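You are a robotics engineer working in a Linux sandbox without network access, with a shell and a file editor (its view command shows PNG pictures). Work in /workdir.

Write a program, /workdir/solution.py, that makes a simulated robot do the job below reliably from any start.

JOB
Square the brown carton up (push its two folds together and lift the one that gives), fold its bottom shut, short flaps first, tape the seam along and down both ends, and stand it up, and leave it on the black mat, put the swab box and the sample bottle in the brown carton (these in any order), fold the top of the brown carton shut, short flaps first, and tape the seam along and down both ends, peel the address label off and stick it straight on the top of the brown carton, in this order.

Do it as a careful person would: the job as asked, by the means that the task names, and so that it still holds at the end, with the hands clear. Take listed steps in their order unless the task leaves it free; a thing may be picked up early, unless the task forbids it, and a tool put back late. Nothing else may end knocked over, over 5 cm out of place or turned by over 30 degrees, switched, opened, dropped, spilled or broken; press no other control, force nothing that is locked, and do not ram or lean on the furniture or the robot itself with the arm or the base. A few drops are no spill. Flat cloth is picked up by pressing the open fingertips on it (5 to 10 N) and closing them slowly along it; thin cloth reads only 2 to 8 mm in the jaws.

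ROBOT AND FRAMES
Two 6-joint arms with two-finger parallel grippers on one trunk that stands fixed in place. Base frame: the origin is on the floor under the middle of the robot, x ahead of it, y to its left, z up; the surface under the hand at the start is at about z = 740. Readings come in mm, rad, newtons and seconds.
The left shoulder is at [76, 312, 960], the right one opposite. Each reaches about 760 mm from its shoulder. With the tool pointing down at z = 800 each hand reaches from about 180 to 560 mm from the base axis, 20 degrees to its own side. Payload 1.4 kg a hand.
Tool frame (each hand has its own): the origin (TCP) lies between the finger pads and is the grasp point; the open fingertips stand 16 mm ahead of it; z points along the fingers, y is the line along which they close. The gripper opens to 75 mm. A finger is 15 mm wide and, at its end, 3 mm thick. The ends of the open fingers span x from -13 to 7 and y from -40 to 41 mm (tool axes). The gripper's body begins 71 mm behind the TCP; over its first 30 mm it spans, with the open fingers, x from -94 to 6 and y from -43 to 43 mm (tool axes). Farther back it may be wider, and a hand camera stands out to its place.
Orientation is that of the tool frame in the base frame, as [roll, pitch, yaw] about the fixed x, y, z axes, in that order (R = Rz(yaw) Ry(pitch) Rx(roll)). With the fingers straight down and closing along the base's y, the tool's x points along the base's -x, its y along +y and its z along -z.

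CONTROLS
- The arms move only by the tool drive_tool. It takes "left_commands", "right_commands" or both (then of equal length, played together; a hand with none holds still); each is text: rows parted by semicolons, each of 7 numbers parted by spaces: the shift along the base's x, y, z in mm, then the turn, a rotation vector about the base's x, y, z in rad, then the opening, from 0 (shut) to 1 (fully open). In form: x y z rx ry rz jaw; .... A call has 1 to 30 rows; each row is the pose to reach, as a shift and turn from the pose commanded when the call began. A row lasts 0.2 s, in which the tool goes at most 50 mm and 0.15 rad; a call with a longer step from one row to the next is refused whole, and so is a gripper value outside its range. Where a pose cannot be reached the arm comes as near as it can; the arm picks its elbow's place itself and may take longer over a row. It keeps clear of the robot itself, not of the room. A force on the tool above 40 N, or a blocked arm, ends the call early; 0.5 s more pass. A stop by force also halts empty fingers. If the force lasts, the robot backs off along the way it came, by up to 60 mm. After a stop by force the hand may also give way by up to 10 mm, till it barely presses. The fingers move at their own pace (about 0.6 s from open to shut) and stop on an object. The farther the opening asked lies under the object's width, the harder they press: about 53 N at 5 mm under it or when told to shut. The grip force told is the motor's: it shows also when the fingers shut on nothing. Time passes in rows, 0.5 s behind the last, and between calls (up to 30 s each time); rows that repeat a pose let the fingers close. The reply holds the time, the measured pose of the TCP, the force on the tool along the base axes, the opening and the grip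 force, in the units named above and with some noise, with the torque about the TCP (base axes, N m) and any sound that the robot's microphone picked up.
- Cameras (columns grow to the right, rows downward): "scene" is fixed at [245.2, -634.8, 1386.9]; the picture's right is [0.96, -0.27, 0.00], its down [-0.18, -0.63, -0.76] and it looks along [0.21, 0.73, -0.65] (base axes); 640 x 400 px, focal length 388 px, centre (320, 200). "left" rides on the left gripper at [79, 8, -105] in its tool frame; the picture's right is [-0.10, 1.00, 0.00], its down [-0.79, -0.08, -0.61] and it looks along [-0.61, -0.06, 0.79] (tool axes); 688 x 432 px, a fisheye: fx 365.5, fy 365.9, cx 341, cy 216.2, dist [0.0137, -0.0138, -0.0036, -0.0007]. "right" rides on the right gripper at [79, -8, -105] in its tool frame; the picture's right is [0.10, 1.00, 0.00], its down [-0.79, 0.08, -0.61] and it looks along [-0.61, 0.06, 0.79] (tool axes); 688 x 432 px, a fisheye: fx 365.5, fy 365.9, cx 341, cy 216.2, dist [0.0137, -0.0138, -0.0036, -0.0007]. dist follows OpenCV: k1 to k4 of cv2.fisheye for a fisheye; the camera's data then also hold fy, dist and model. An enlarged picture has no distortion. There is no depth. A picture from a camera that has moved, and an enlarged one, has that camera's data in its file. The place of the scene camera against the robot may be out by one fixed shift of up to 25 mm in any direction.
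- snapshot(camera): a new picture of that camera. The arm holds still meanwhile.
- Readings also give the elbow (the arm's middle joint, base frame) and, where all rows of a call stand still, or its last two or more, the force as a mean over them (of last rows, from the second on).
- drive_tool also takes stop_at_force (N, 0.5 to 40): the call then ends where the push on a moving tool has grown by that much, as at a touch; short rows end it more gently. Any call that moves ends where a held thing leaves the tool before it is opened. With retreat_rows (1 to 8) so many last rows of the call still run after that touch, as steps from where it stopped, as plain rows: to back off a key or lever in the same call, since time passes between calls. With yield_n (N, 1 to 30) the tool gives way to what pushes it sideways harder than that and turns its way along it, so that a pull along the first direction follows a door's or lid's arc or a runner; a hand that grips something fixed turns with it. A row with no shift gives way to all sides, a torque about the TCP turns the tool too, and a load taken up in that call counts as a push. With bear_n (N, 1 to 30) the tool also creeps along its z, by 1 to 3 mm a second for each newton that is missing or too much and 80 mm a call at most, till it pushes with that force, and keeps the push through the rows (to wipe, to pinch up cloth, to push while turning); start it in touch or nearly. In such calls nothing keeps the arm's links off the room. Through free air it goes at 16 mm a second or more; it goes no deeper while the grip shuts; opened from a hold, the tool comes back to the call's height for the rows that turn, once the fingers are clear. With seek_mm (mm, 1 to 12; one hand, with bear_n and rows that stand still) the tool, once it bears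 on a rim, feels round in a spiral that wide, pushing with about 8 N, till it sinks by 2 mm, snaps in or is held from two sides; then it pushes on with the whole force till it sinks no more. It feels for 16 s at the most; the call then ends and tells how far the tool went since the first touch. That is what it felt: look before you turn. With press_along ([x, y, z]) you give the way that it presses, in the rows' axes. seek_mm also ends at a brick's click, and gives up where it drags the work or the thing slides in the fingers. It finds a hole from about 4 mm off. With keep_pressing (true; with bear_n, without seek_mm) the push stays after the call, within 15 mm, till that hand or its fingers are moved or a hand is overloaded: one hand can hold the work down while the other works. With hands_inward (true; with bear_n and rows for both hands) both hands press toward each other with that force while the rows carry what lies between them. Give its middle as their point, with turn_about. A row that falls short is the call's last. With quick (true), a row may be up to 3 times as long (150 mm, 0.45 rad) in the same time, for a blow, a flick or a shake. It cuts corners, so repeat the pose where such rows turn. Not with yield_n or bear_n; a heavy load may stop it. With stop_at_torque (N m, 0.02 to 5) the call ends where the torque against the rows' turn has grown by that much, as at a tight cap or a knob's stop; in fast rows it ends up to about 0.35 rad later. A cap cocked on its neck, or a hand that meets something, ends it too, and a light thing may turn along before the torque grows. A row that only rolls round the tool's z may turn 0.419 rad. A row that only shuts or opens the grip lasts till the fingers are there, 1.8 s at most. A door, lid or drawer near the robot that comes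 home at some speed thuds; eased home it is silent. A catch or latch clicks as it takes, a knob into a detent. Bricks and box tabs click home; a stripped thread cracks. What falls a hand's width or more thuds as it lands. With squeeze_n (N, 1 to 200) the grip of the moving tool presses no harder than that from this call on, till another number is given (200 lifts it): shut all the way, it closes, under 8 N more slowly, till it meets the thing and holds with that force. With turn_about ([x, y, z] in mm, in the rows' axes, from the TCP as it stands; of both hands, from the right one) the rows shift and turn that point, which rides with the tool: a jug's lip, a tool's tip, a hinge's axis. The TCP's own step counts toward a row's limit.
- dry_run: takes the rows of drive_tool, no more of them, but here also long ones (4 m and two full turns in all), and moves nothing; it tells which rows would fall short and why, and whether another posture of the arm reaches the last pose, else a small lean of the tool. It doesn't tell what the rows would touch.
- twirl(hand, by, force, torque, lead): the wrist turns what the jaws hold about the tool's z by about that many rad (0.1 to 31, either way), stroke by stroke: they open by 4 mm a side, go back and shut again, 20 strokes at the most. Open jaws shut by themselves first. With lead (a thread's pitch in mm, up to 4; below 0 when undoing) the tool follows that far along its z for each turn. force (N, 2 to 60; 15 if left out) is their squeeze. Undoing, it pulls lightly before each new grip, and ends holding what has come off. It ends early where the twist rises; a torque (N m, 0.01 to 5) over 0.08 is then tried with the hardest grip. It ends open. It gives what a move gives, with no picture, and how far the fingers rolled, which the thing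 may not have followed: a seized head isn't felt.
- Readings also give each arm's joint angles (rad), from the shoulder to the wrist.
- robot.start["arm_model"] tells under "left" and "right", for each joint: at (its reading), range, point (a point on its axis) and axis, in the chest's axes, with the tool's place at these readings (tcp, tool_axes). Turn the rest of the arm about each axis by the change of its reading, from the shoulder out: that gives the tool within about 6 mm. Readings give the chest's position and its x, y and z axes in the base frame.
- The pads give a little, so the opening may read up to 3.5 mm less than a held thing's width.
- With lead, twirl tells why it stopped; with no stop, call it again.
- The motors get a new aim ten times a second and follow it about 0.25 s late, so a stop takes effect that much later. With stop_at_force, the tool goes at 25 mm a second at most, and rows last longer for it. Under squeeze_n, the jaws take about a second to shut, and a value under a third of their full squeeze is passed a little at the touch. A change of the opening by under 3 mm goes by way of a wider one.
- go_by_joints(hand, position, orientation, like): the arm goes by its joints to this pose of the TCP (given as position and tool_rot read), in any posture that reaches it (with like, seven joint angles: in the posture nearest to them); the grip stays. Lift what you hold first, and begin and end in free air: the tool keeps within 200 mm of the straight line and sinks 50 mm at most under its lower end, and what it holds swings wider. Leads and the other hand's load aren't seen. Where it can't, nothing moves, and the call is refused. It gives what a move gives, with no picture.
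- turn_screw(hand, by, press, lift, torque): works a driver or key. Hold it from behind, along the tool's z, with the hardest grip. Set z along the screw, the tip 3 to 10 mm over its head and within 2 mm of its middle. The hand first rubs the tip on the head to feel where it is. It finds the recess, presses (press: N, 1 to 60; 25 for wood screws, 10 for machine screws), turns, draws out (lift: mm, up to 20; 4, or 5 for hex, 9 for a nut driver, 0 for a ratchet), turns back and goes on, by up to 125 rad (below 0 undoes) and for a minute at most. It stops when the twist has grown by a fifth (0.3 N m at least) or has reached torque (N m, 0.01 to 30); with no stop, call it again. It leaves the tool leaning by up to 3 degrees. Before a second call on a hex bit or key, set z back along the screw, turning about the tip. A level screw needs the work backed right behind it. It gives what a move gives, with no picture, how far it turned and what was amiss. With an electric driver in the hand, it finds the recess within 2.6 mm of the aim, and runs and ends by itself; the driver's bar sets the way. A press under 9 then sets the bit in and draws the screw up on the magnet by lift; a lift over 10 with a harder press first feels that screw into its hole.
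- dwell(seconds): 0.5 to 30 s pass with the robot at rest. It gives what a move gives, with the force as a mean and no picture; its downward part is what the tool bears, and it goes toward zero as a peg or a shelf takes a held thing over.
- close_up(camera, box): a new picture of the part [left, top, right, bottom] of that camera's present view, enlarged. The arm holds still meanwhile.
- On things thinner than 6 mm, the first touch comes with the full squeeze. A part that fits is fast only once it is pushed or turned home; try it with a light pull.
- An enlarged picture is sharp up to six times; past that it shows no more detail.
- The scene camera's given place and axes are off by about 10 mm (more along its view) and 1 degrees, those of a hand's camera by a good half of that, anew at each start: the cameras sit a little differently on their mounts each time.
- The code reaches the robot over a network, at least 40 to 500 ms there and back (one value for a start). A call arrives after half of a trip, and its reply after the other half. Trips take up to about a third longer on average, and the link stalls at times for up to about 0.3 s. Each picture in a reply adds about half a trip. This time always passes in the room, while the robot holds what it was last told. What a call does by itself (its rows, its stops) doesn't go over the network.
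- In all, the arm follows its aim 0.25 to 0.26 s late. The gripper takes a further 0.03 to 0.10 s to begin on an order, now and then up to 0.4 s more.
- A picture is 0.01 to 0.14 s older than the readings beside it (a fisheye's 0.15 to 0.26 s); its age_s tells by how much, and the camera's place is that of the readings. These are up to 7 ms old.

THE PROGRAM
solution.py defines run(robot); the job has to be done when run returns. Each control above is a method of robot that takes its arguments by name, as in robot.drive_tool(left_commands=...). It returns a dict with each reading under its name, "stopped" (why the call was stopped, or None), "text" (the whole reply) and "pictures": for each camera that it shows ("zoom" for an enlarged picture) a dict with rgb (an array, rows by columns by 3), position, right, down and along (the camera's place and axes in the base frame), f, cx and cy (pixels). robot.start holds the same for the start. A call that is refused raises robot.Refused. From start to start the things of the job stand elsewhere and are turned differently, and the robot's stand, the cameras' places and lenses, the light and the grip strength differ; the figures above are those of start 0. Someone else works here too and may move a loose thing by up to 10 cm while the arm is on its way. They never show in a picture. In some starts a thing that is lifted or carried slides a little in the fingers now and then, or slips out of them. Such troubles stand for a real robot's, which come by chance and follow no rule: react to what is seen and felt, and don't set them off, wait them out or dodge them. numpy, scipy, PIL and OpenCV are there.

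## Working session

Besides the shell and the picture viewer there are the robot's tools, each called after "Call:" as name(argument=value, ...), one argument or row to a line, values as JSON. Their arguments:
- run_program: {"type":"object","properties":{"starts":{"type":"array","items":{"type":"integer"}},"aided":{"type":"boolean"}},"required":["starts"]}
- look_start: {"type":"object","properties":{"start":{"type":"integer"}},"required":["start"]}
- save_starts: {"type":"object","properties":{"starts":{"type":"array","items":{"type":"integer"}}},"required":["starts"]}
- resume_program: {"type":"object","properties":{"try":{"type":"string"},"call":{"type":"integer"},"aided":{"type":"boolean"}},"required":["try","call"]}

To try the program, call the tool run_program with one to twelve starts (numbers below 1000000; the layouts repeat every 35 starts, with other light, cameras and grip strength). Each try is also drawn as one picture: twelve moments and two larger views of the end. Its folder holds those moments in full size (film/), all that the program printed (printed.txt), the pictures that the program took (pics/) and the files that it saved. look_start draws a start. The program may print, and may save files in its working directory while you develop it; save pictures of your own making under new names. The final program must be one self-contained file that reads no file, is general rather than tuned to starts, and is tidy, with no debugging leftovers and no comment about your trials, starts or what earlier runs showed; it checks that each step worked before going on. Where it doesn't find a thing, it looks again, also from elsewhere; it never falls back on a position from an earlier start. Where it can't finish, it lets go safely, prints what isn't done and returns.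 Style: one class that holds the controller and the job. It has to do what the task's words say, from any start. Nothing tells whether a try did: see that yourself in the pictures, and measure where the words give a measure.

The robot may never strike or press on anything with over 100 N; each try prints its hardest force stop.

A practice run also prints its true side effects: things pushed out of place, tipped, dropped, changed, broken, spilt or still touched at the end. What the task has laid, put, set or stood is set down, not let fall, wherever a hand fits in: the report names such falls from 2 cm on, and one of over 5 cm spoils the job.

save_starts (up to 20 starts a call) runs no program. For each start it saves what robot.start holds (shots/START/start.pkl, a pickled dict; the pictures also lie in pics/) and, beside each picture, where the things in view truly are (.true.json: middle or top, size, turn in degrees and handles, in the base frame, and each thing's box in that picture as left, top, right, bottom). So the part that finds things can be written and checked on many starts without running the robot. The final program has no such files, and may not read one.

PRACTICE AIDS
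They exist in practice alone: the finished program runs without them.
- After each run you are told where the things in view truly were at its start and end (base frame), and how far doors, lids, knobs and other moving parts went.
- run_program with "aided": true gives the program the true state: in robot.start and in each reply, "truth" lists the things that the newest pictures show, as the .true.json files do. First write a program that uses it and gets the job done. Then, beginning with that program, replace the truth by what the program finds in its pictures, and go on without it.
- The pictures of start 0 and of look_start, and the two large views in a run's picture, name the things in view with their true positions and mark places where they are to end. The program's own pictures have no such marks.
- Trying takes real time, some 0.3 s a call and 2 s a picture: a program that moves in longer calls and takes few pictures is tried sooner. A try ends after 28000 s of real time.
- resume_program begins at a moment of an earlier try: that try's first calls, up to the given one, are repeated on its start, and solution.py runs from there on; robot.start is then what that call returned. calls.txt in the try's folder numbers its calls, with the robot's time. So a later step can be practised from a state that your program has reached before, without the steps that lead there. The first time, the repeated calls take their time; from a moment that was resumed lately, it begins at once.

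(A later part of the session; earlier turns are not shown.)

```bash
cd /workdir && cat src/d0_survey.py src/d1_square.py src/d2_pick.py
```

```text
    # ------------------------------------------------------------------------- the survey

    def furnish(self, margin=0):
        """Places the furniture round the mat."""
        for name, corners in FURNITURE.items():
            middle, half, axes = solid(self.places["mat"], corners)
            self.solids[name] = [(middle, half + (margin, margin, 0), axes)]

    def survey(self):
        """Calibrates both arms on the flat carton and the mat."""
        for arm in self.arms.values():
            arm.fix, arm.apexes = NO_FIX, None
        self.solids = {}
        for heading in (0, 25, -25, None):
            view = self.snap("right")
            flat = self.fit([view], SHAPES["flat"], (420, -50, 0), (250, 250, 90))[0]
            right, seen = fill([view], SHAPES["flat"], flat)
            if right > 0.75 and seen > 0.3:
                break
            if heading is None:
                raise RuntimeError("the flat carton is not in sight")
            self.travel("right", aim((280, -200 + 4 * heading, 990), rz(heading) @ ry(-12) @ DOWN, 1), hold=1)
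        self.places["mat"], self.places["flat"], self.sightings = flat * (1, 1, 0), flat, []
        self.furnish(70)
        self.solids["things"] = [solid(flat * (1, 1, 0), block(600, 900, TABLE, 830))]
        views = []
        for hand in ("right", "left"):
            self.park(OTHER[hand])
            for count in range(9):
                view = self.peer(hand, at(self.places["flat"], 750 * Z), (330, 450), (45, 88), novelty=25)
                self.place_on_flat(view)
                views.append(view)
                if count >= 3:
                    self.find_apexes(hand, [view for view in views if view.hand == hand])
                if self.register(view, ["flat"], (14, 7, 4), (12, 3)):
                    self.places["flat"] = self.calibrate(self.places["flat"])
                if self.arms[hand].apexes is not None:
                    break
        for view in views:
            view.eye = self.eye(view.hand, view.q)
        self.places["mat"] = self.find_mat(views, self.places["flat"] * (1, 1, 0))
        for _ in range(2):
            self.sightings = []
            placed = [view for view in views if self.register(view, ["mat", "flat"], (12, 6, 3), (6, 1.5))]
            if len(placed) < 5:
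                raise RuntimeError("the mat's edges are not clear in the pictures")
            self.places["flat"] = self.sighted_flat = self.calibrate(self.places["flat"])
            for view in views:
                view.eye = self.eye(view.hand, view.q)
        self.furnish()
        self.places["flat"] = self.right_way_round(views, self.places["flat"])
        for hand, side in SIDES.items():
            views.append(self.look(hand, at(self.places["mat"], (40, 270 * side, 770))))
        for name, (_, middle, spread) in HAUNTS.items():
            self.note(name, self.fit(views, SHAPES[name], self.places["mat"] + middle, spread, 4000)[0])
        del self.solids["things"]
        self.note("carton", self.places["flat"], SHAPES["flat"][0][1])
        self.places["carton"] = at(self.places["flat"], 70 * Y) + self.places["flat"] * Z
        self.views = views  # dev

    def find_mat(self, views, near):
        """The place where most of the mat's rim shows a step from dark to pale."""
        points, normals = RIMS["mat"][:2]
        darks = [evidence(view, "dark") for view in views]

        def score(places):
            sides = [at(places[:, None], points + off * normals) for off in (-7, 7)]
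            total = 0
            for view, dark in zip(views, darks):
                inner, outer = (sample(dark, project(view.eye, side).clip(-1, WIDTH)) for side in sides)
                total = total + np.minimum(inner, -outer).clip(0).sum(1)
            return total

        return climb(score, near, (130, 130, 3), self.rng, 2500)[0]

    @staticmethod
    def right_way_round(views, flat):
        """Of the flat carton's two headings, the one that has the slots between its upper flaps at its left."""
        def slots(place):
            lines = grid(np.arange(22, 39, 2), np.r_[-112:-59:4, 60:113:4], [751])[:, (1, 0, 2)].reshape(9, -1, 3)
            depth = 0
            for view in views:
                pixels = project(view.eye, at(place, lines)).clip(-1, WIDTH)
                clear = sample(view.hidden.astype(np.float32), pixels).max(0) == 0
                light = sample(view.tones[2].astype(np.float32), pixels)[:, clear].sum(1)
                depth += np.median(light) - light.min()
            return depth

        return max((vec(*flat[:2], wrap(flat[2] + turn)) for turn in (0, 180)), key=slots)

    def place_on_flat(self, view):
        """Turns a picture's camera pose until the flat carton's silhouette fits."""
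        local = (at(self.places["flat"], SHAPES["flat"][0][1]) - view.eye[0]) @ view.eye[1]
        toward = unit(local.mean(0))

        def score(changes):
            moved = (local - changes[:, None, 3:] * toward) @ spin(changes[:, :3])
            return cover(view, "brown", project((ZERO, np.eye(3)), moved[:, None]))

        change = climb(score, np.zeros(4), (10, 10, 10, 30), self.rng)[0]
        view.sums.clear()
        view.eye = view.eye[0] + view.eye[1] @ toward * change[3], view.eye[1] @ spin(change[:3])

    # ------------------------------------------------------------------------- squaring

    def clear_of_things(self, place, points):
        """The gap between points of the carton at these places and the other things."""
        return box_gap(at(place[..., None, :], points), 0, self.obstacles(["carton"]))

    def views_of(self, place, height, inwards=((-180, 180),) * 2):
        """A picture of the carton from each hand."""
        return [self.look(hand, at(place, height * Z), distance=(350, 450), steep=(30, 62), inward=inward)
                for hand, inward in zip(SIDES, inwards)]

    def see_tube(self, near, *shapes):
        """Finds the untaped carton; gives its place, the angle by which it is open, and which shape it has."""
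        views = self.views_of(near, 790 if not shapes else 840)
        fits = {shape: climb(lambda x: match(views, [("brown", shape(x[:, 3:].clip(0, 135)), 1)], x[:, :3]),
                             np.r_[near, 65], (100, 100, 30, 68), self.rng, 3000, 13)
                for shape in shapes or [lying_tube]}
        shape = max(fits, key=lambda shape: fits[shape][1])
        place, angle = fits[shape][0][:3], fits[shape][0][3].clip(0, 135)
        self.note("carton", place, shape(angle))
        self.trace(shape.__name__, views, [("brown", shape(angle), 1)], place, angle)
        return place, angle, shape

    def squaring_leeway(self, x, y, yaw, along, pitch, left_lean, right_lean):
        place = vec(x, y, yaw)

        def tip(side, y, z, lean):
            return on(place, vec(along, y, z), leaning(side, pitch, lean), 0)

        ways = {"left": [tip(1, END + 16, z, left_lean) for z in (745, 800)],
                "right": [tip(-1, -258, z, right_lean) for z in (745, 790)] + [tip(-1, -58, 872, 10)]}
        for hand, side in SIDES.items():
            ways[hand].append(pinch(place, side, vec(-38, 0, 790), 25, 20))
        walls = np.vstack([grid(np.linspace(-120, 120, 7), [y], [z]) for y, z in ((-243, 748), (END, 748), (130, 815))])
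        on_table = x - (self.places["mat"][0] - 95)
        return np.minimum(self.leeway(ways, ["carton"]), np.minimum(self.clear_of_things(place, walls), on_table + 25))

    def squaring_hands(self, place):
        """Where along the folds the tips push, the hands' pitch and leans, and the leeway that this leaves."""
        return self.choose(lambda *hands: self.squaring_leeway(*(place + 0 * hands[0][:, None]).T, *hands),
                           *SQUARING_HANDS, 14)

    def align_flat(self, place):
        """Drags the flat carton until it can be opened where it lies; gives its place."""
        mat = self.places["mat"]
        bounds = (*place[:2], 0), (mat[0] - 70, mat[1] - 60, -13), (mat[0] + 90, mat[1] + 170, 13)
        for drags in range(12):
            site, best = self.choose(self.squaring_leeway, *np.hstack([bounds, SQUARING_HANDS]), 20)
            leeway = self.squaring_hands(place)[1]
            self.trace("site", site, best, place, leeway)
            if abs(place[2]) < 20 and leeway > min(10, best - 3) - drags:
                return place
            place = self.see_tube(self.drag(place, site[:3]))[0]
        raise RuntimeError("the flat carton does not come to a place where it can be opened")

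    def drag(self, place, site):
        """Slides the flat carton toward a site under both hands' fingertips; gives where it should then be."""
        start, site = (at(spot, (0, -70, 0)) + spot * Z for spot in (place, site))
        outline = np.vstack([rim(*FLAT_SIZE, 748)[0][::5], SHAPES["flat"][0][1][:4]])
        tight = max(0, 15 - self.clear_of_things(start, outline))

        def tips(side, goal, pitch, lean, share, z=753, force=0):
            line = (start + share * (goal - start)) * (1, 1, 0) + (share - 0.5) * (goal - start) * Z
            return aim(at(line, (0, 90 * side, z)), leaning(side, pitch, lean), 0, -force * Z)

        def leeway(x, y, yaw, pitch, lean):
            goal = vec(x, y, yaw)
            ways = both(lambda side: [tips(side, goal, pitch, lean, share, z) for share in (0, 1.1) for z in (753, 790)])
            gaps = [self.clear_of_things(start + share * (goal - start), outline) + tight * (1 - share)
                    for share in (0.25, 0.5, 0.75, 1)]
            return np.minimum(self.leeway(ways, ["carton"]), np.min(gaps, 0))

        low, high = start - (120, 120, 45), start + (120, 120, 45)
        *goal, pitch, lean = self.choose(leeway, (*site.clip(low, high), 10, 12), (*low, 5, 10), (*high, 45, 45), 12)[0]
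        goal = np.array(goal)
        self.trace("drag", start, goal, pitch, lean)
        self.bring(**both(lambda side: tips(side, goal, pitch, lean, 0, 790)))
        self.move(10, 1, **both(lambda side: [tips(side, goal, pitch, lean, 0, force=force) for force in (0, 5)]))
        self.move(10, 2, **both(lambda side: [tips(side, goal, pitch, lean, share, force=5)
                                              for share in (0.25, 0.5, 0.75, 1, 1.1)]))
        self.move(15, **both(lambda side: tips(side, goal, pitch, lean, 1.1, 790)))
        return at(goal, (0, 70, 0)) + goal * Z

    def square(self):
        """Opens the flat carton and bends its walls past square, so that they spring back to square."""
        place, angle, _ = self.see_tube(self.places["carton"])
        for higher in (0, -1.5, 1.5, 0, -2.5):
            if angle > 78:
                return
            if angle < 25:
                place = self.align_flat(place)
            self.open_tube(place, angle if angle > 12 else 0, higher)
            place, angle, _ = self.see_tube(place)
        if angle <= 78:
            raise RuntimeError("the carton does not stay open")

    def open_tube(self, place, angle, higher):
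        """Pushes the two folds together, lifts the one that gives, then squeezes on until the walls are past square.

        The flat carton gives only where the edges of both fingertips bear on the creases, between the two boards.
        """
        along, pitch, *leans = self.squaring_hands(place)[0]
        levels = np.array([745.0, 745.0])

        def squeeze(angle, push, tilt=0, rise=0, off=0, down=0):
            """Both folds, the carton being open by that angle and tilted up at its left."""
            slope = angle - tilt
            left = vec(along, -96 + 200 * cos(tilt) + off - rise ** 2 / 400, levels[0] + 200 * sin(tilt) + rise)
            right = vec(along, -104 - 140 * cos(slope) - off, levels[1] + 140 * sin(slope) - angle / 20)
            force = push * unit(right - left)
            return {"left": on(place, left, leaning(1, pitch, leans[0]), 0, force - down * Z),
                    "right": on(place, right, leaning(-1, pitch, max(10, leans[1] - angle / 4)), 0, -force - down * Z)}

        def arc(*angles):
            return [squeeze(angle, np.interp(angle, (30, 50, 70, 90), (13, 8.5, 6.5, 5))) for angle in angles]

        def play(*stages, hold=1):
            """Gives the distance between the fingertips."""
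            self.move(8, hold, **{hand: [stage[hand] for stage in stages] for hand in SIDES})
            return norm(self.where("left") - self.where("right"))

        def amiss(span, angle):
            """By how much the fingertips are farther apart than the folds should be."""
            return span - shut + 340 - np.hypot(200 + 140 * cos(angle), 140 * sin(angle))

        beside, shut = squeeze(angle, 0, off=12), 337
        self.bring(**{hand: shifted(target, 45 * Z) for hand, target in beside.items()})
        self.reach(**{hand: shifted(target, 10 * Z) for hand, target in beside.items()})
        if angle == 0:
            play(squeeze(0, 0, off=12, down=8), hold=2)
            tips = np.array([self.where(hand) for hand in SIDES])
            steps = (MAT_TOP - TABLE) * (np.abs(tips[:, 1] - self.places["mat"][1]) > MAT_SIZE[1] / 2 - 3)
            rises = np.array([3.8, 8 + higher]) - 5 * sin(np.array(leans)) - 6 * sin(pitch)
            levels = np.minimum(tips[:, 2] + steps, 744.5) + np.maximum(rises, 1.2)
            self.trace("floor", along, pitch, leans, steps, list(levels * 10))
            for off in (12, 12, 7, 2, -3):
                play(squeeze(0, 0, off=off))
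                self.trace("near", off)
                levels += [1.2 * (norm(self.lag(hand)) > 7) for hand in SIDES]
                for hand in SIDES:
                    self.trim(hand, touching=rz(place[2]) @ Y, gain=0.7)
            shut = play(squeeze(0, 5), squeeze(0, 12))
            self.trace("touch", shut)
            play(squeeze(0, 12, rise=20), squeeze(0, 25, rise=28), squeeze(0, 26, rise=40), hold=3)
            self.trace("lift")
            span = play(squeeze(0, 17, rise=50), squeeze(10, 16, rise=25), squeeze(20, 15), *arc(35), hold=2)
            self.trace("rock", span, amiss(span, 35))
            if not -14 < amiss(span, 35) < 8:
                play(squeeze(20, 8), squeeze(8, 6), squeeze(0, 3), squeeze(0, 0, off=15))
                return
        else:
            play(beside, squeeze(angle, 5))
        for step in range(max(50, int(angle) // 20 * 20 + 30), 111, 20):
            span = play(*arc(step - 10, step))
            self.trace("arc", step, amiss(span, step))
            if step < 60 and amiss(span, step) < -18:
                play(squeeze(step, 0, off=20))
                return
        play(squeeze(122, 6, 8), squeeze(134, 6, 16), hold=35)
        self.trace("over")
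        play(squeeze(122, 3, 8), squeeze(110, 2), squeeze(98, 1), squeeze(86, 0), squeeze(84, 0, off=12))
        self.trace("off")

    # ------------------------------------------------------------------------- picking and placing

    def locate(self, hand, name):
        """Finds a thing anew in the hand's view, or else from elsewhere; tells whether the hand is still over it."""
        before, view = self.places[name], self.snap(hand)
        turn, shape = HAUNTS[name][2][2], SHAPES[name]
        for count, spread in enumerate((130, 150, 300, 450)):
            for far in (25, spread):
                place = self.fit([view], shape, before, (far, far, turn if far == spread else turn / 8), 2000, 0.001)[0]
                right, seen = fill([view], shape[:2], place)
                self.trace("locate " + name, [view], name, place, place - before, right, seen)
                if right > (0.68 if far < spread else 0.58) and seen > 0.3:
                    if name == "gun" and view.eye[1][:, 2] @ rz(place[2]) @ X < 0:
                        place = self.fit([view], shape + BUTT_END, place, (14, 6, 4), 500)[0]
                    self.note(name, place)
                    return count == 0 and (np.abs(place - before) < (20, 20, 12)).all()
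            view = self.look(hand, at(before, 770 * Z), novelty=25)
        raise RuntimeError("the %s is not in sight" % name)

    def find(self, hand, name):
        """Looks for a thing if it has slipped out of the hand."""
        if name not in self.solids:
            self.peer(hand, at(self.places[name], 770 * Z))
            self.locate(hand, name)

    def pick(self, hand, name, plan):
        """Picks a thing up; the plan gives the TCP and the tool's axes in the thing's frame."""
        narrow, squeeze, (least, most) = GRIPS[name]
        self.park(OTHER[hand])
        self.find(hand, name)
        for _ in range(6):
            point, R = plan()
            leeway = self.grasp_leeway(hand, name, self.places[name], point, R)
            opening = narrow + np.clip((leeway - 4) / 37.5, 0, 0.2)
            if leeway < -8:
                raise RuntimeError("there is no room to grip the %s" % name)

            def grasp(height):
                return over(on(self.places[name], point, R, opening, point=ZERO), SIDES[hand], height)

            self.travel(hand, grasp(100), hold=1)
            if not self.locate(hand, name):
                continue
            self.reach(within=3, **{hand: grasp(48)})
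            if not self.locate(hand, name):
                continue
            self.reach(within=2.5, **{hand: grasp(36)})
            self.reach(9, 2.5, **{hand: grasp(0)})
            width = self.grip(hand, 0, squeeze)
            self.trace("grip " + name, width, leeway)
            if least < width < most:
                self.take(hand, name, point, R)
                lifts = 33 * Z + np.vstack([ZERO, rz(np.arange(0, 360, 45)) @ (20 * X)])
                q, slack = self.joints(hand, shifted(grasp(0), lifts))
                best = (np.minimum(self.room(hand, q), 10) + 30 * np.minimum(slack, 0)).argmax()
                self.move(12, **{hand: shifted(grasp(0), lifts[best], 0)})
                return
            self.grip(hand, opening)
            self.move(**{hand: grasp(60)})
        raise RuntimeError("the %s cannot be gripped" % name)

    def take(self, hand, name, point, R):
        """From now on the thing counts as a part of the hand."""
        arm = self.arms[hand]
        arm.held, arm.cargo = (name, point, R), np.c_[(BALLS[name][:, :3] - point) @ R, BALLS[name][:, 3]]
        arm.weight, arm.balance = GUN_WEIGHT * (name == "gun"), (GUN_BALANCE - point) @ R
        self.solids.pop(name, None)
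        self.homes.setdefault(name, self.places[name])

    def see_gun(self):
        """Sees with the left camera how the gun, held by its neck, has shifted and turned in the fingers."""
        view = self.look("left", self.where("right", 130 * X), distance=(280, 400), steep=(25, 50), inward=(60, 110))
        pose, (point, R) = self.pose("right"), by_the_neck()

        def parts(x):
            return [pose.p + ((corners - point) @ R @ back(ry(x[..., 3])) + x[..., None, :3]) @ pose.R.T
                    for _, corners, _ in SHAPES["gun"]]

        found = climb(lambda x: sum(cover(view, "gaudy", project(view.eye, part)[:, None]) for part in parts(x)),
                      np.zeros(4), (15, 8, 15, 35), self.rng)[0]
        share = fill([view], [("gaudy", parts(found)[1], 1)], ZERO)[0]
        self.trace("held gun", [view], [("gaudy", part, 1) for part in parts(found)], ZERO, found, share)
        if share < 0.6:
            raise RuntimeError("the tape gun is not in the hand")
        return found

    def lower(self, hand, target):
        """Lowers the held thing until it stands, which comes early if it has slid in the fingers."""
        for height in (36, 29, 22, 15, 9, 3, -2):
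            self.move(6, 1, **{hand: shifted(target, height * Z)})
            lag = self.lag(hand, ZERO)[2]
            if lag < -8:
                self.trace("plan", "lower", height, lag)
                self.move(6, 1, **{hand: shifted(target, (height - lag - 4) * Z)})
                return

    def release(self, hand, jaw):
        arm = self.arms[hand]
        arm.held, arm.cargo, arm.weight = None, np.zeros((0, 4)), 0
        self.drive({hand: [self.order(hand, arm.goal)]}, {hand: [arm.jaw]}, 1)
        self.grip(hand, jaw)

    def put(self, hand, place):
        """Sets what the hand holds down on the table."""
        name, point, R = self.arms[hand].held
        target = on(place, point, R, point=ZERO)
        hover = over(shifted(target, 35 * Z), SIDES[hand], 25)
        self.travel(hand, hover)
        self.reach(within=4, **{hand: hover})
        self.lower(hand, target)
        self.release(hand, GRIPS[name][0])
        self.move(20, **{hand: [shifted(target, 30 * Z), over(target, SIDES[hand], 70)]})
        self.note(name, place)
        self.trace("put " + name, place)

    def grasp_leeway(self, hand, name, place, point, R):
        grasp = on(place, point, R, GRIPS[name][0], point=ZERO)
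        return self.leeway({hand: [grasp, shifted(grasp, 35 * Z), over(grasp, SIDES[hand], 100)]}, [name])

    def free_spot(self, name, place):
        """The gap that a thing at these places has to all else, and to the table's edges."""
        mat, balls = self.places["mat"], BALLS[name]
        gap = box_gap(at(place[..., None, :], balls[:, :3]), balls[:, 3], self.obstacles([name]))
        return np.minimum(gap, np.minimum(place[..., 0] - mat[0] + 125, mat[1] + 345 - place[..., 1]))

    def plan_stage(self, grips):
        """A spot near the gun's own where the right hand can take it in these ways, out of the carton's way."""
        mat, home = self.places["mat"], self.homes["gun"]
        way = np.linspace(self.places["carton"], self.taping_site(), 3)
        self.solids["site"] = [solid(place, block(235, 2 * END, TABLE, 790)) for place in way]
        self.solids["site"].append(solid(way[-1], block(2 * SIDE, 2 * END, TABLE, 956)))

        def leeway(x, y, yaw):
            place = vec(x, y, yaw)
            return np.min([self.free_spot("gun", place)]
                          + [self.grasp_leeway("right", "gun", place, *grip) for grip in grips], 0)

        plans = [self.choose(leeway, (*home[:2], 60 * way), (mat[0] - 90, mat[1] - 480, 80 * way - 45),
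                             (mat[0] + 190, mat[1] - 200, 80 * way + 45), 22) for way in (1, -1)]
        del self.solids["site"]
        self.trace("plan", *plans)
        return max(plans, key=lambda plan: min(plan[1], 20))[0]

    def butt_grip(self, *places):
        """The grip on the gun's butt, pitched as far as the arm needs where the gun lies and at these places."""
        def grip(pitch):
            return BUTT, leaning(-1, pitch, 0)

        def leeway(pitch):
            return np.min([self.grasp_leeway("right", "gun", place, *grip(pitch))
                           for place in (self.places["gun"], *places)], 0)

        return grip(self.choose(leeway, [0], [-55], [55], 15)[0][0])

    def stage_gun(self):
        """Turns the gun round on the table, so that the hand can take it by the neck."""
        self.pick("right", "gun", self.butt_grip)
        self.stage = self.plan_stage([self.arms["right"].held[1:], by_the_neck()])
        self.put("right", self.stage)

    def neck_grip(self):
        """The grip on the gun's neck, turned against the droop that the gun has shown, as far as the arm can."""
        def leeway(turn):
            return self.grasp_leeway("right", "gun", self.places["gun"], *by_the_neck(turn))

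        return by_the_neck(self.choose(leeway, [self.droop], [0], [self.droop], 5)[0][0])

    def take_gun(self, top):
        """Brings the gun to the carton's right end; where it slides more than the arm can make up for, it is gripped anew."""
        ready, least = self.roller(-END - 45, top - 50, 62), min(0, self.taping_reach(top)[1] - 1)
        for tolerance in (2, 4, 6, 8, 12):
            if self.grasp_leeway("right", "gun", self.places["gun"], *by_the_neck()) < -5:
                self.stage_gun()
            self.pick("right", "gun", self.neck_grip)
            self.travel("right", ready, hold=1)
            along, _, across, turn = self.see_gun()
            self.droop = np.clip(self.droop - 0.8 * turn, 0, 20)
            for left_over in np.linspace(0, turn, 7):
                self.take("right", "gun", *by_the_neck(turn - left_over, across - 193 * sin(left_over)))
                if self.taping_reach(top)[1] > least:
                    break
            self.trace("plan", "droop", self.droop, left_over)
            if abs(along) < 12 and abs(left_over) < tolerance:
                return
            self.put("right", self.stage)
        raise RuntimeError("the tape gun keeps sliding in the fingers")

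    def return_gun(self):
        self.pick("right", "gun", lambda: self.butt_grip(self.homes["gun"]))
        self.put("right", self.homes["gun"])
        self.locate("right", "gun")
        off = self.places["gun"] - self.homes["gun"]
        if norm(off[:2]) > 25 or abs(wrap(off[2])) > 15:
            raise RuntimeError("the tape gun is not back in its place")
```

```bash
cd /workdir && cat src/d3_carry.py src/d4_fold.py src/d5_tape.py
```

```text
    # ------------------------------------------------------------------------- moving the carton

    def see_carton(self, *shapes, inwards=((50, 110),) * 2):
        """Finds the carton in a picture from each hand; tells which of these shapes it has."""
        near = self.places["carton"]
        self.views = self.views_of(near, shapes[0][..., 2].max() - 70, inwards)
        fits = [self.fit(self.views, [("brown", shape, 1)], near, (120, 120, 35)) for shape in shapes]
        best = int(np.argmax([score for _, score in fits]))
        self.note("carton", fits[best][0], shapes[best])
        self.trace("see", self.views, [("brown", part, 1) for part in shapes[best].reshape(-1, 8, 3)], fits[best][0], best,
                   [fit[1] / 100 for fit in fits], fill(self.views, [("brown", shapes[best], 1)], fits[best][0]))
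        if fill(self.views, [("brown", shapes[best], 1)], fits[best][0])[0] < 0.6:
            raise RuntimeError("the carton is not where it was left")
        return best

    def see_flaps(self, top):
        """Finds the standing carton; tells which of its upper flaps (near, far, short ones) have been folded."""
        states = ((0, 0, 0), (0, 0, 90), (52, 0, 90), (0, 52, 90), (52, 52, 90), (90, 90, 90))
        best = self.see_carton(*(flapped(top, (*state, state[2])) for state in states), inwards=((98, 135), (20, 80)))
        return [angle > 0 for angle in states[best]]

    def site_leeway(self, site):
        return self.clear_of_things(site, rim(2 * SIDE, 2 * END, 770)[0][::3])

    def taping_site(self):
        """The free place on the mat that suits the arms best for taping."""
        low, high = self.places["mat"][:2] - (60, 85), self.places["mat"][:2] + (66, 75)
        x, y = self.choose(lambda x, y: self.site_leeway(vec(x, y, 6)), np.clip((460, -75), low, high), low, high)[0]
        return vec(x, y, np.interp(x, (400, 460), (3, 8)) + np.interp(y, (-60, -35), (0, 3)))

    def carry(self, grip, site, lift, landing, stagger=0):
        """Pinches the end walls at the grip, lifts that point and brings it to its landing on the site.

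        Off its centre of weight, the lifted carton swings round until the mat stops it.  An untaped one
        leans to the right: the right hand touches it first, and is staggered so as to press it toward square.
        """
        place = self.places["carton"]
        start, end = at(place, grip * X + 7 * Y) + place * Z, at(site, landing * X) + site * Z
        low, rest = grip[2], landing[2]
        stages = ((0, low + 45, (16, 29), 0), (0, low, (11, 23), 0), (0, low, (11, 0), 0), (0, low, (0, 0), 0),
                  (0, low, (0, 0), 7), (0.3, (low + lift) / 2, (0, 0), 7), (0.8, lift, (0, 0), 7), (1, lift, (0, 0), 7),
                  (1, rest - 2, (0, 0), 7), (1, rest, (0, 0), 0), (1, rest, (20, 20), 0), (1, rest + 45, (26, 26), 0))

        def ways(first, last):
            return both(lambda side: [
                pinch(start + share * (end - start), side, z * Z - side * stagger * vec(share, 0, 1 - share) / 2,
                      first + share * (last - first), offs[side < 0], force) for share, z, offs, force in stages])

        pitches, leeway = self.choose(lambda *pitches: self.leeway(ways(*pitches), ["carton"]),
                                      (25, 10), (0, -10), (55, 50), 18)
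        self.trace("plan", site, pitches, leeway)
        way = ways(*pitches)

        def play(speed, first, last):
            self.move(speed, 3, **{hand: way[hand][first:last] for hand in SIDES})
            self.trace("carry", last)
            return norm(self.where("left", CORNER) - self.where("right", CORNER)) - 2 * END

        self.bring(**{hand: way[hand][0] for hand in SIDES})
        self.reach(within=3, **{hand: way[hand][1] for hand in SIDES})
        if abs(play(6, 2, 5)) < 15:
            play(10, 5, 8)
            play(7, 8, 9)
            play(9, 9, None)
            self.places["carton"] = site
        else:
            self.move(9, **{hand: way[hand][1::-1] for hand in SIDES})
        self.solids["carton"] = [solid(self.places["carton"], block(200, 2 * END, TABLE, rest + 90))]

    def stand(self):
        """Stands the lying tube on its top flaps, square and at the taping site."""
        site = self.taping_site()
        for _ in range(8):
            place, angle, shape = self.see_tube(self.places["carton"], lying_tube, standing_tube)
            if shape is standing_tube:
                if abs(angle - 90) < 8 and (np.abs(place - site) < (14, 14, 5)).all():
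                    return
                self.true_up(place, angle, site)
            elif angle < 78:
                self.square()
            else:
                self.carry(vec(-38, 0, 790), site, 914, vec(-25.5, 0, 900.5), np.clip(50 - angle / 2, -4, 8))
        raise RuntimeError("the carton does not stand square")

    def true_up(self, place, angle, site):
        """Takes the standing tube by its short flaps to the site, and there bends it a little past square."""
        past = np.clip(162 - 0.8 * angle, 75, 112)
        stages = ((place, angle, 1020, 0.8), (place, angle, 962, 0.8), (place, angle, 962, 0), (site, past, 964, 0),
                  (site, 90, 964, 0), (site, 90, 962, 0.5), (site, 90, 1015, 0.5))

        def ways(pitch):
            return both(lambda side: [on(spot, vec(0, 101.5 * side, z), rz(bend - 90) @ leaning(side, pitch, 0), jaw,
                                         point=ZERO) for spot, bend, z, jaw in stages])

        pitch, leeway = self.choose(lambda pitch: self.leeway(ways(pitch), ["carton"]), [15], [10], [50], 15)
        self.trace("plan", pitch, leeway)
        way = ways(pitch[0])
        self.bring(**{hand: way[hand][0] for hand in SIDES})
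        for first, last, hold in ((1, 2, 1), (2, 3, 4), (3, 4, 15), (4, 6, 3), (6, 7, 0)):
            self.move(9, hold, **{hand: way[hand][first:last] for hand in SIDES})
            self.trace("true", last)
        self.note("carton", site, standing_tube(90))

    def slide(self, site, shape, near=(14, 14, 5)):
        """Slides the standing carton until it is so near to a site."""
        for _ in range(4):
            if (np.abs(self.places["carton"] - site) < near).all():
                return
            self.carry(815 * Z, site, 815, 815 * Z)
            self.see_carton(shape)
        raise RuntimeError("the carton does not come to its place")

    def turn_over(self):
        """Turns the carton over toward the far side, in two quarters, and stands it where it is to be filled."""
        site = self.loading_site()
        for _ in range(10):
            if self.see_carton(TALL, LYING):
                self.carry(vec(-5, 0, 785), site, 851, vec(-30.5, 0, 834))
            elif self.tape_lengths(BOTTOM)[0] > 100:
                self.carry(vec(-48, 0, 843), (self.places["carton"] + site) / 2 + 10 * X, 906, vec(-14, 0, 863.5))
            elif (np.abs(self.places["carton"] - site) > (25, 25, 10)).any():
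                self.carry(815 * Z, site, 815, 815 * Z)
            else:
                return
        raise RuntimeError("the carton does not turn over")

    # ------------------------------------------------------------------------- folding

    def tip_on(self, flap, angle, force=0, off=0):
        """Shut fingertips on a flap that is bent in by that angle."""
        along, normal = Z * cos(angle) - flap.out * sin(angle), Z * sin(angle) + flap.out * cos(angle)
        spot = flap.hinge + np.interp(angle, (45, 90), (54, flap.lever)) * along + (4 + off) * normal
        return on(self.places["carton"], spot, flap.axes(angle), 0, -force * normal)

    def over_flap(self, flap, angle=0):
        return shifted(self.tip_on(flap, angle, off=22), 45 * Z)

    def fold(self, goal, stride, most, **flaps):
        """Bends a flap inward under each hand's tips, in step; gives the angles that they came to."""
        place = self.places["carton"]

        def bent(hand):
            lever = (self.where(hand) - at(place, flaps[hand].hinge)) @ rz(place[2])
            return wrap(atan(-lever @ flaps[hand].out, lever[2]) - 86) + 90

        self.reach(within=3, **{hand: self.tip_on(flap, 0, off=18) for hand, flap in flaps.items()})
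        angle, forces, history = 0, np.full(len(flaps), 2.0), []
        for _ in range(30):
            pushes = {hand: self.tip_on(flaps[hand], angle, force) for hand, force in zip(flaps, forces)}
            self.move(7, 1, **pushes)
            reached = np.array([bent(hand) for hand in flaps])
            self.trace("fold", angle, reached, forces)
            history.append(reached.min())
            stalled = len(history) > 4 and forces.max() >= most and history[-1] < history[-3] + 2
            if reached.min() > goal - 4 or stalled:
                break
            forces = np.clip(forces + 0.15 * (angle - reached), 0, most)
            angle = min(goal, reached.min() + stride)
        self.move(7, 29, **pushes)
        return reached

    def lift_off(self, height, *hands):
        self.move(12, **{hand: aim(vec(*self.where(hand)[:2], height), self.pose(hand, self.arms[hand].goal).R)
                         for hand in hands})
        self.trace("off")

    def fold_short(self, top):
        """Bends the short flaps so far in that they spring back to level; the contents may stop the left one."""
        self.see_flaps(top)
        place = self.places["carton"]

        def flap(side, pitch):
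            return SimpleNamespace(
                hinge=vec(1.4 * pitch - 45, 101.5 * side, top - 4.5), out=side * Y, lever=54,
                axes=lambda angle: leaning(side, pitch, np.interp(angle, (0, 90, 135, 165), (50, 25, 15, 5))))

        def leeway(pitch):
            return self.leeway(both(lambda side: [
                on(place, vec(-35, side * y, top + z), flap(side, pitch).axes(angle), 0)
                for angle, y, z in ((0, 127, 95), (90, 48, 0), (150, 72, -50), (150, 72, 80))]), ["carton"])

        pitch = self.choose(leeway, [8], [5], [22], 12)[0][0]
        flaps = both(lambda side: flap(side, pitch))
        self.trace("plan", pitch, leeway(np.array([pitch])))
        self.bring(**{hand: self.over_flap(flaps[hand]) for hand in SIDES})
        reached = self.fold(154, 28, 6, **flaps)
        self.lift_off(top + 80, *SIDES)
        if (reached < (125, 143)).any():
            raise RuntimeError("the short flaps do not bend in")

    def long_flap(self, hand, top, ys, lever=54, others=(0, 0), beside=None):
        """The near flap for the left hand or the far one for the right, with the hand's best pose on it.

        The other flap goes through a range of angles meanwhile; beside is where the other hand will be.
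        """
        place, side = self.places["carton"], SIDES[hand]
        walls = [solid(place, block(2 * SIDE, 2 * END, TABLE, top))]
        own, other = ([solid(place, block(BOARD + FLAP * sin(angle), 2 * END, top, top + FLAP * cos(angle),
                                          way * (FLAP * sin(angle) / 2 - 71.5))) for angle in angles]
                      for way, angles in ((side, [0]), (-side, np.linspace(*others, 4))))

        def flap(y, pitch, lean, roll):
            return SimpleNamespace(hinge=vec(-71.5 * side, y, top - 1.5), out=-side * X, lever=lever,
                                   axes=lambda angle: leaning(side, pitch, lean) @ rz(roll))

        def leeway(*settings):
            over_it, upright = self.over_flap(flap(*settings)), self.tip_on(flap(*settings), 0)
            down = self.tip_on(flap(*settings), 90)
            gaps = [self.leeway({hand: [over_it, upright]}, ["carton"], work=walls + own + other[:1]),
                    self.leeway({hand: [down, shifted(down, 85 * Z)]}, ["carton"], work=walls + other)]
            return np.min(gaps + [self.apart({hand: down, OTHER[hand]: beside}) - 8] if beside else gaps, 0)

        liked = (40, 35, 0) if hand == "left" else (15, 42, 0)
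        settings, gap = self.choose(leeway, (ys[-1], *liked), (ys[0], 5, 15, -90), (ys[-1], 60, 58, 90), 16)
        self.trace("plan", hand, settings, gap)
        return flap(*settings)

    def fold_together(self, top):
        """Folds both long flaps at once, so that the pushes on the empty carton cancel."""
        far = self.long_flap("right", top, [0], others=(90, 90))
        near = self.long_flap("left", top, [0], others=(90, 90), beside=self.tip_on(far, 90))
        self.bring(left=self.over_flap(near), right=self.over_flap(far))
        self.fold(90, 14, 10, left=near, right=far)
        self.lift_off(top + 85, *SIDES)

    def fold_braced(self, top):
        """Folds the far flap while the left hand, astride the near one, backs the wall and holds a short flap down."""
        place = self.places["carton"]

        def brace(pitch, lean):
            R = leaning(1, pitch, lean) @ rz(90)
            return [on(place, vec(22.5 * cos(pitch) - SIDE - off, 72, top - 9 - 22.5 * sin(pitch)) - far * R[..., 2],
                       R, 0.6, point=CORNER) for far, off in ((90, 4), (30, 10), (0, 8), (0, 0))]

        way = brace(*self.choose(lambda *settings: self.leeway({"left": brace(*settings)}, ["carton"]),
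                                 (16, 55), (5, 50), (22, 62), 12)[0])
        far = self.long_flap("right", top, (20, 55), beside=way[-1])
        self.bring(left=way[0], right=self.over_flap(far))
        self.reach(within=3, left=way[1])
        self.move(7, 1, left=way[2:])
        self.trace("brace", self.lag("left"))
        self.fold(90, 18, 9, right=far)
        self.move(12, left=way[2::-1], right=shifted(self.tip_on(far, 90), 85 * Z))

    def fold_held(self, top, hand):
        """Folds the hand's long flap while the other hand holds the carton down by the folded one."""
        holder = OTHER[hand]
        folded = self.long_flap(holder, top, (-25, 25), 32, (0, 70))
        held = self.tip_on(folded, 90)
        flap = self.long_flap(hand, top, folded.hinge[1:2], others=(90, 90), beside=held)
        self.bring(**{holder: self.over_flap(folded, 45), hand: self.over_flap(flap)})
        self.reach(within=3, **{holder: self.tip_on(folded, 45, off=8)})
        self.move(7, 2, **{holder: [self.tip_on(folded, 65, 3), self.tip_on(folded, 90, 8),
                                    pressing(held, -3 * folded.out - 27 * Z)]})
        self.trace("held", self.lag(holder))
        self.fold(90, 18, 9, **{hand: flap})
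        self.lift_off(top + 85, *SIDES)

    def fold_long(self, top):
        """Folds the long flaps down on the short ones; let go, they spring half open."""
        for _ in range(5):
            near, far, _ = self.see_flaps(top)
            if near and far:
                tolerance = (45, 45, 12) if self.taping_reach(top)[1] > 1 else (14, 14, 5)
                return self.slide(self.taping_site(), flapped(top, (52, 52, 90, 90)), tolerance)
            if near or far:
                self.fold_held(top, "right" if near else "left")
            elif top == BOTTOM:
                self.fold_together(top)
            else:
                self.fold_braced(top)
        raise RuntimeError("the long flaps do not go down")

    # ------------------------------------------------------------------------- taping

    def roller(self, y, z, slant, force=ZERO):
        """The gun's roller over the carton's seam; at a slant of 90 the gun hangs straight down."""
        point, R = (self.arms["right"].held or by_the_neck())[-2:]
        axes = rx(90 - slant) @ leaning(-1, 90, 0) @ by_the_neck()[1].T
        return on(self.places["carton"], vec(0, y, z), axes @ R, None, force, (ROLLER - point) @ R)

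    def roll(self, y, z, slant, press=ZERO, pull=ZERO, speed=7):
        """Moves the roller while it presses on the carton and pulls at the tape; gives what was heard."""
        target = self.roller(y, z, slant, press + pull)
        heard = self.move(speed, 1, right=target)
        self.trace("roll", y, z, slant, self.lag("right", target.point), heard)
        self.trim("right", target.point, rz(self.places["carton"][2]) @ unit(press), 0.6)
        return heard

    def hold_down(self, target, hints=()):
        """Presses the left hand's tips on the carton; gives the way by which it came."""
        way = self.travel("left", shifted(target, 65 * Z), hints=hints)
        self.reach(within=3, left=shifted(target, 55 * Z))
        self.move(8, 2, left=[target, pressing(target, -22 * Z)])
        self.trace("hold", self.lag("left"))
        return way

    def tape_lengths(self, top):
        """How much tape the latest pictures show on both sides of the seam: along it, down the left and right ends."""
        place, across, down = self.places["carton"], (-7, 7), np.arange(top - 1, top - 44, -2)
        lengths = []
        for normal, points in ((Z, grid(across, np.arange(1 - END, END, 2), [top])), (Y, grid(across, [END], down)),
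                               (-Y, grid(across, [-END], down))):
            spots = at(place, points).reshape(2, -1, 3)
            taped = np.zeros(spots.shape[:2], bool)
            for view in self.views:
                if unit(view.eye[0] - spots[0, 0]) @ rz(place[2]) @ normal > 0.2:
                    taped |= sample(evidence(view, "gaudy"), project(view.eye, spots).clip(-1, WIDTH)) > 0
            lengths.append(2 * int(taped.all(0).sum()))
        self.trace("plan", "tape", lengths)
        return np.array(lengths)

    def check_tape(self, top):
        """Glare or a slanting view may hide the tape, so an end that shows too little is looked at again."""
        self.see_carton(block(2 * SIDE, 2 * END, MAT_TOP, top))
        for again in (True, True, False):
            short = self.tape_lengths(top) < (170, 30, 30)
            if not short.any():
                return
            for (hand, side), missing in zip(SIDES.items(), short[0] | short[1:]):
                if again and missing:
                    self.views.append(self.look(hand, at(self.places["carton"], (0, side * END, top - 20)), novelty=25,
                                                distance=(230, 380), steep=(30, 55), inward=(55, 115)))
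        self.taped = None
        raise RuntimeError("the tape does not cover the seam and both ends")

    def taping_reach(self, top):
        """The gun's slant for the left end, and the least slack that the right arm has on its whole way."""
        slants = np.arange(170, 134, -5.0)
        slack = np.min([self.joints("right", self.roller(END + y, top + z, slants))[1]
                        for y, z in ((15, 12), (15, -70), (28, -45))], 0)
        ends = (-END - 45, top - 50, 62), (-END - 12, top - 56, 62), (END + 22, top + 18, 140), (END + 57, top + 60, 110)
        return (slants[np.argmax(np.minimum(slack, 7))],
                min(slack.max(), *(self.joints("right", self.roller(*end))[1] for end in ends)))

    def tape(self, top):
        """Runs one strip up the right end, along the seam and down the left end, and cuts it."""
        self.take_gun(top)
        hold = on(self.places["carton"], top * Z, rz(-90) @ leaning(1, 45, 0), 0.9)
        self.hold_down(hold)
        self.tape_up(top)
        self.move(12, left=[hold, shifted(hold, 30 * Z)])
        self.travel("left", vec(25, -15, 105, 78, 0, 0), 0)
        slant = self.taping_reach(top)[0]
        self.tape_along(top, slant)
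        self.tape_down(top, slant)
        self.taped = top
        self.put("right", self.stage)

    def tape_up(self, top):
        """Sticks the tape to the right end, rolls up it, and lifts the roller over the edge onto the seam."""
        wall, level = -END - ROLLER_RADIUS, top + ROLLER_RADIUS
        for _ in range(2):
            self.roll(wall - 20, top - 56, 62, speed=15)
        for force in (5.5, 7, 8.5):
            self.roll(wall, top - 56, 62, force * Y, speed=5)
            if "rip" in self.roll(wall, top - 36, 62, force * Y, Z, 5):
                break
        else:
            raise RuntimeError("the tape does not stick")
        self.roll(wall, top - 13, 62, 5.5 * Y, 1.5 * Z, 5)
        self.roll(wall - 2, top, 62, speed=5)
        self.roll(wall - 2, level + 10, 62)
        self.roll(14 - END, level + 10, 62)
        self.roll(16 - END, level, 62, -7 * Z, 0.5 * Y, 5)
        self.lay(level, 45 - END)

    def lay(self, level, goal):
        """Rolls on along the seam; where no tape is heard to unroll, it goes back and presses harder."""
        def roll(y, force, pull):
            return self.roll(y, level, np.interp(y, (45 - END, END - 42, END - 12), (62, 120, 130)), -force * Z, pull * Y)

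        for force in PRESSES:
            if force > PRESSES[0]:
                roll(max(goal - 60, 14 - END), force, -1.5)
            if "rip" in roll(goal, force, 1.5):
                return
        raise RuntimeError("the tape does not follow the roller")

    def tape_along(self, top, slant):
        """Rolls along the seam and past the far edge, and slants the gun for the way down."""
        level = top + ROLLER_RADIUS
        for y in np.linspace(75 - END, END - 12, 5):
            self.lay(level, y)
        self.roll(END - 10, level + 5, 135)
        self.roll(END + 22, level + 5, 140)
        self.roll(END + 22, top - 10, slant)

    def tape_down(self, top, slant):
        """Rolls down the left end while the left arm reaches over the right one and holds the carton; then cuts."""
        place, wall = self.places["carton"], END + ROLLER_RADIUS

        def hold(x, y, heading, pitch, roll):
            return on(place, vec(x, y, top), rz(heading) @ leaning(1, pitch, 0) @ rz(roll), 0)

        def leeway(*settings):
            return self.leeway({"left": [shifted(hold(*settings), z * Z) for z in (-15, 65)]}, ["carton"], True)

        settings, gap = self.choose(leeway, (0, 0, -40, 35, 0), (-30, -60, -90, 10, -90), (30, 40, 10, 45, 90), 35)
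        self.trace("plan", slant, settings, gap)
        arch = [(a, *rest, 0, 0) for a in (25, -15, -45) for rest in ((-25, 75, 45), (-5, 50, 45), (15, 40, 55))]
        way = self.hold_down(hold(*settings), arch)
        for depth in (13, 28, 45):
            self.roll(wall, top - depth, slant, -5.5 * Y, -2 * Z, 5)
        self.roll(wall + 14, top - 45, slant)
        self.move(12, left=[hold(*settings), shifted(hold(*settings), 65 * Z)])
        self.travel("left", way[0], hints=[*way, *arch])
        self.move(15, right=[self.roller(wall + 25, top - 40, 135), self.roller(wall + 45, top + 60, 110)])
```

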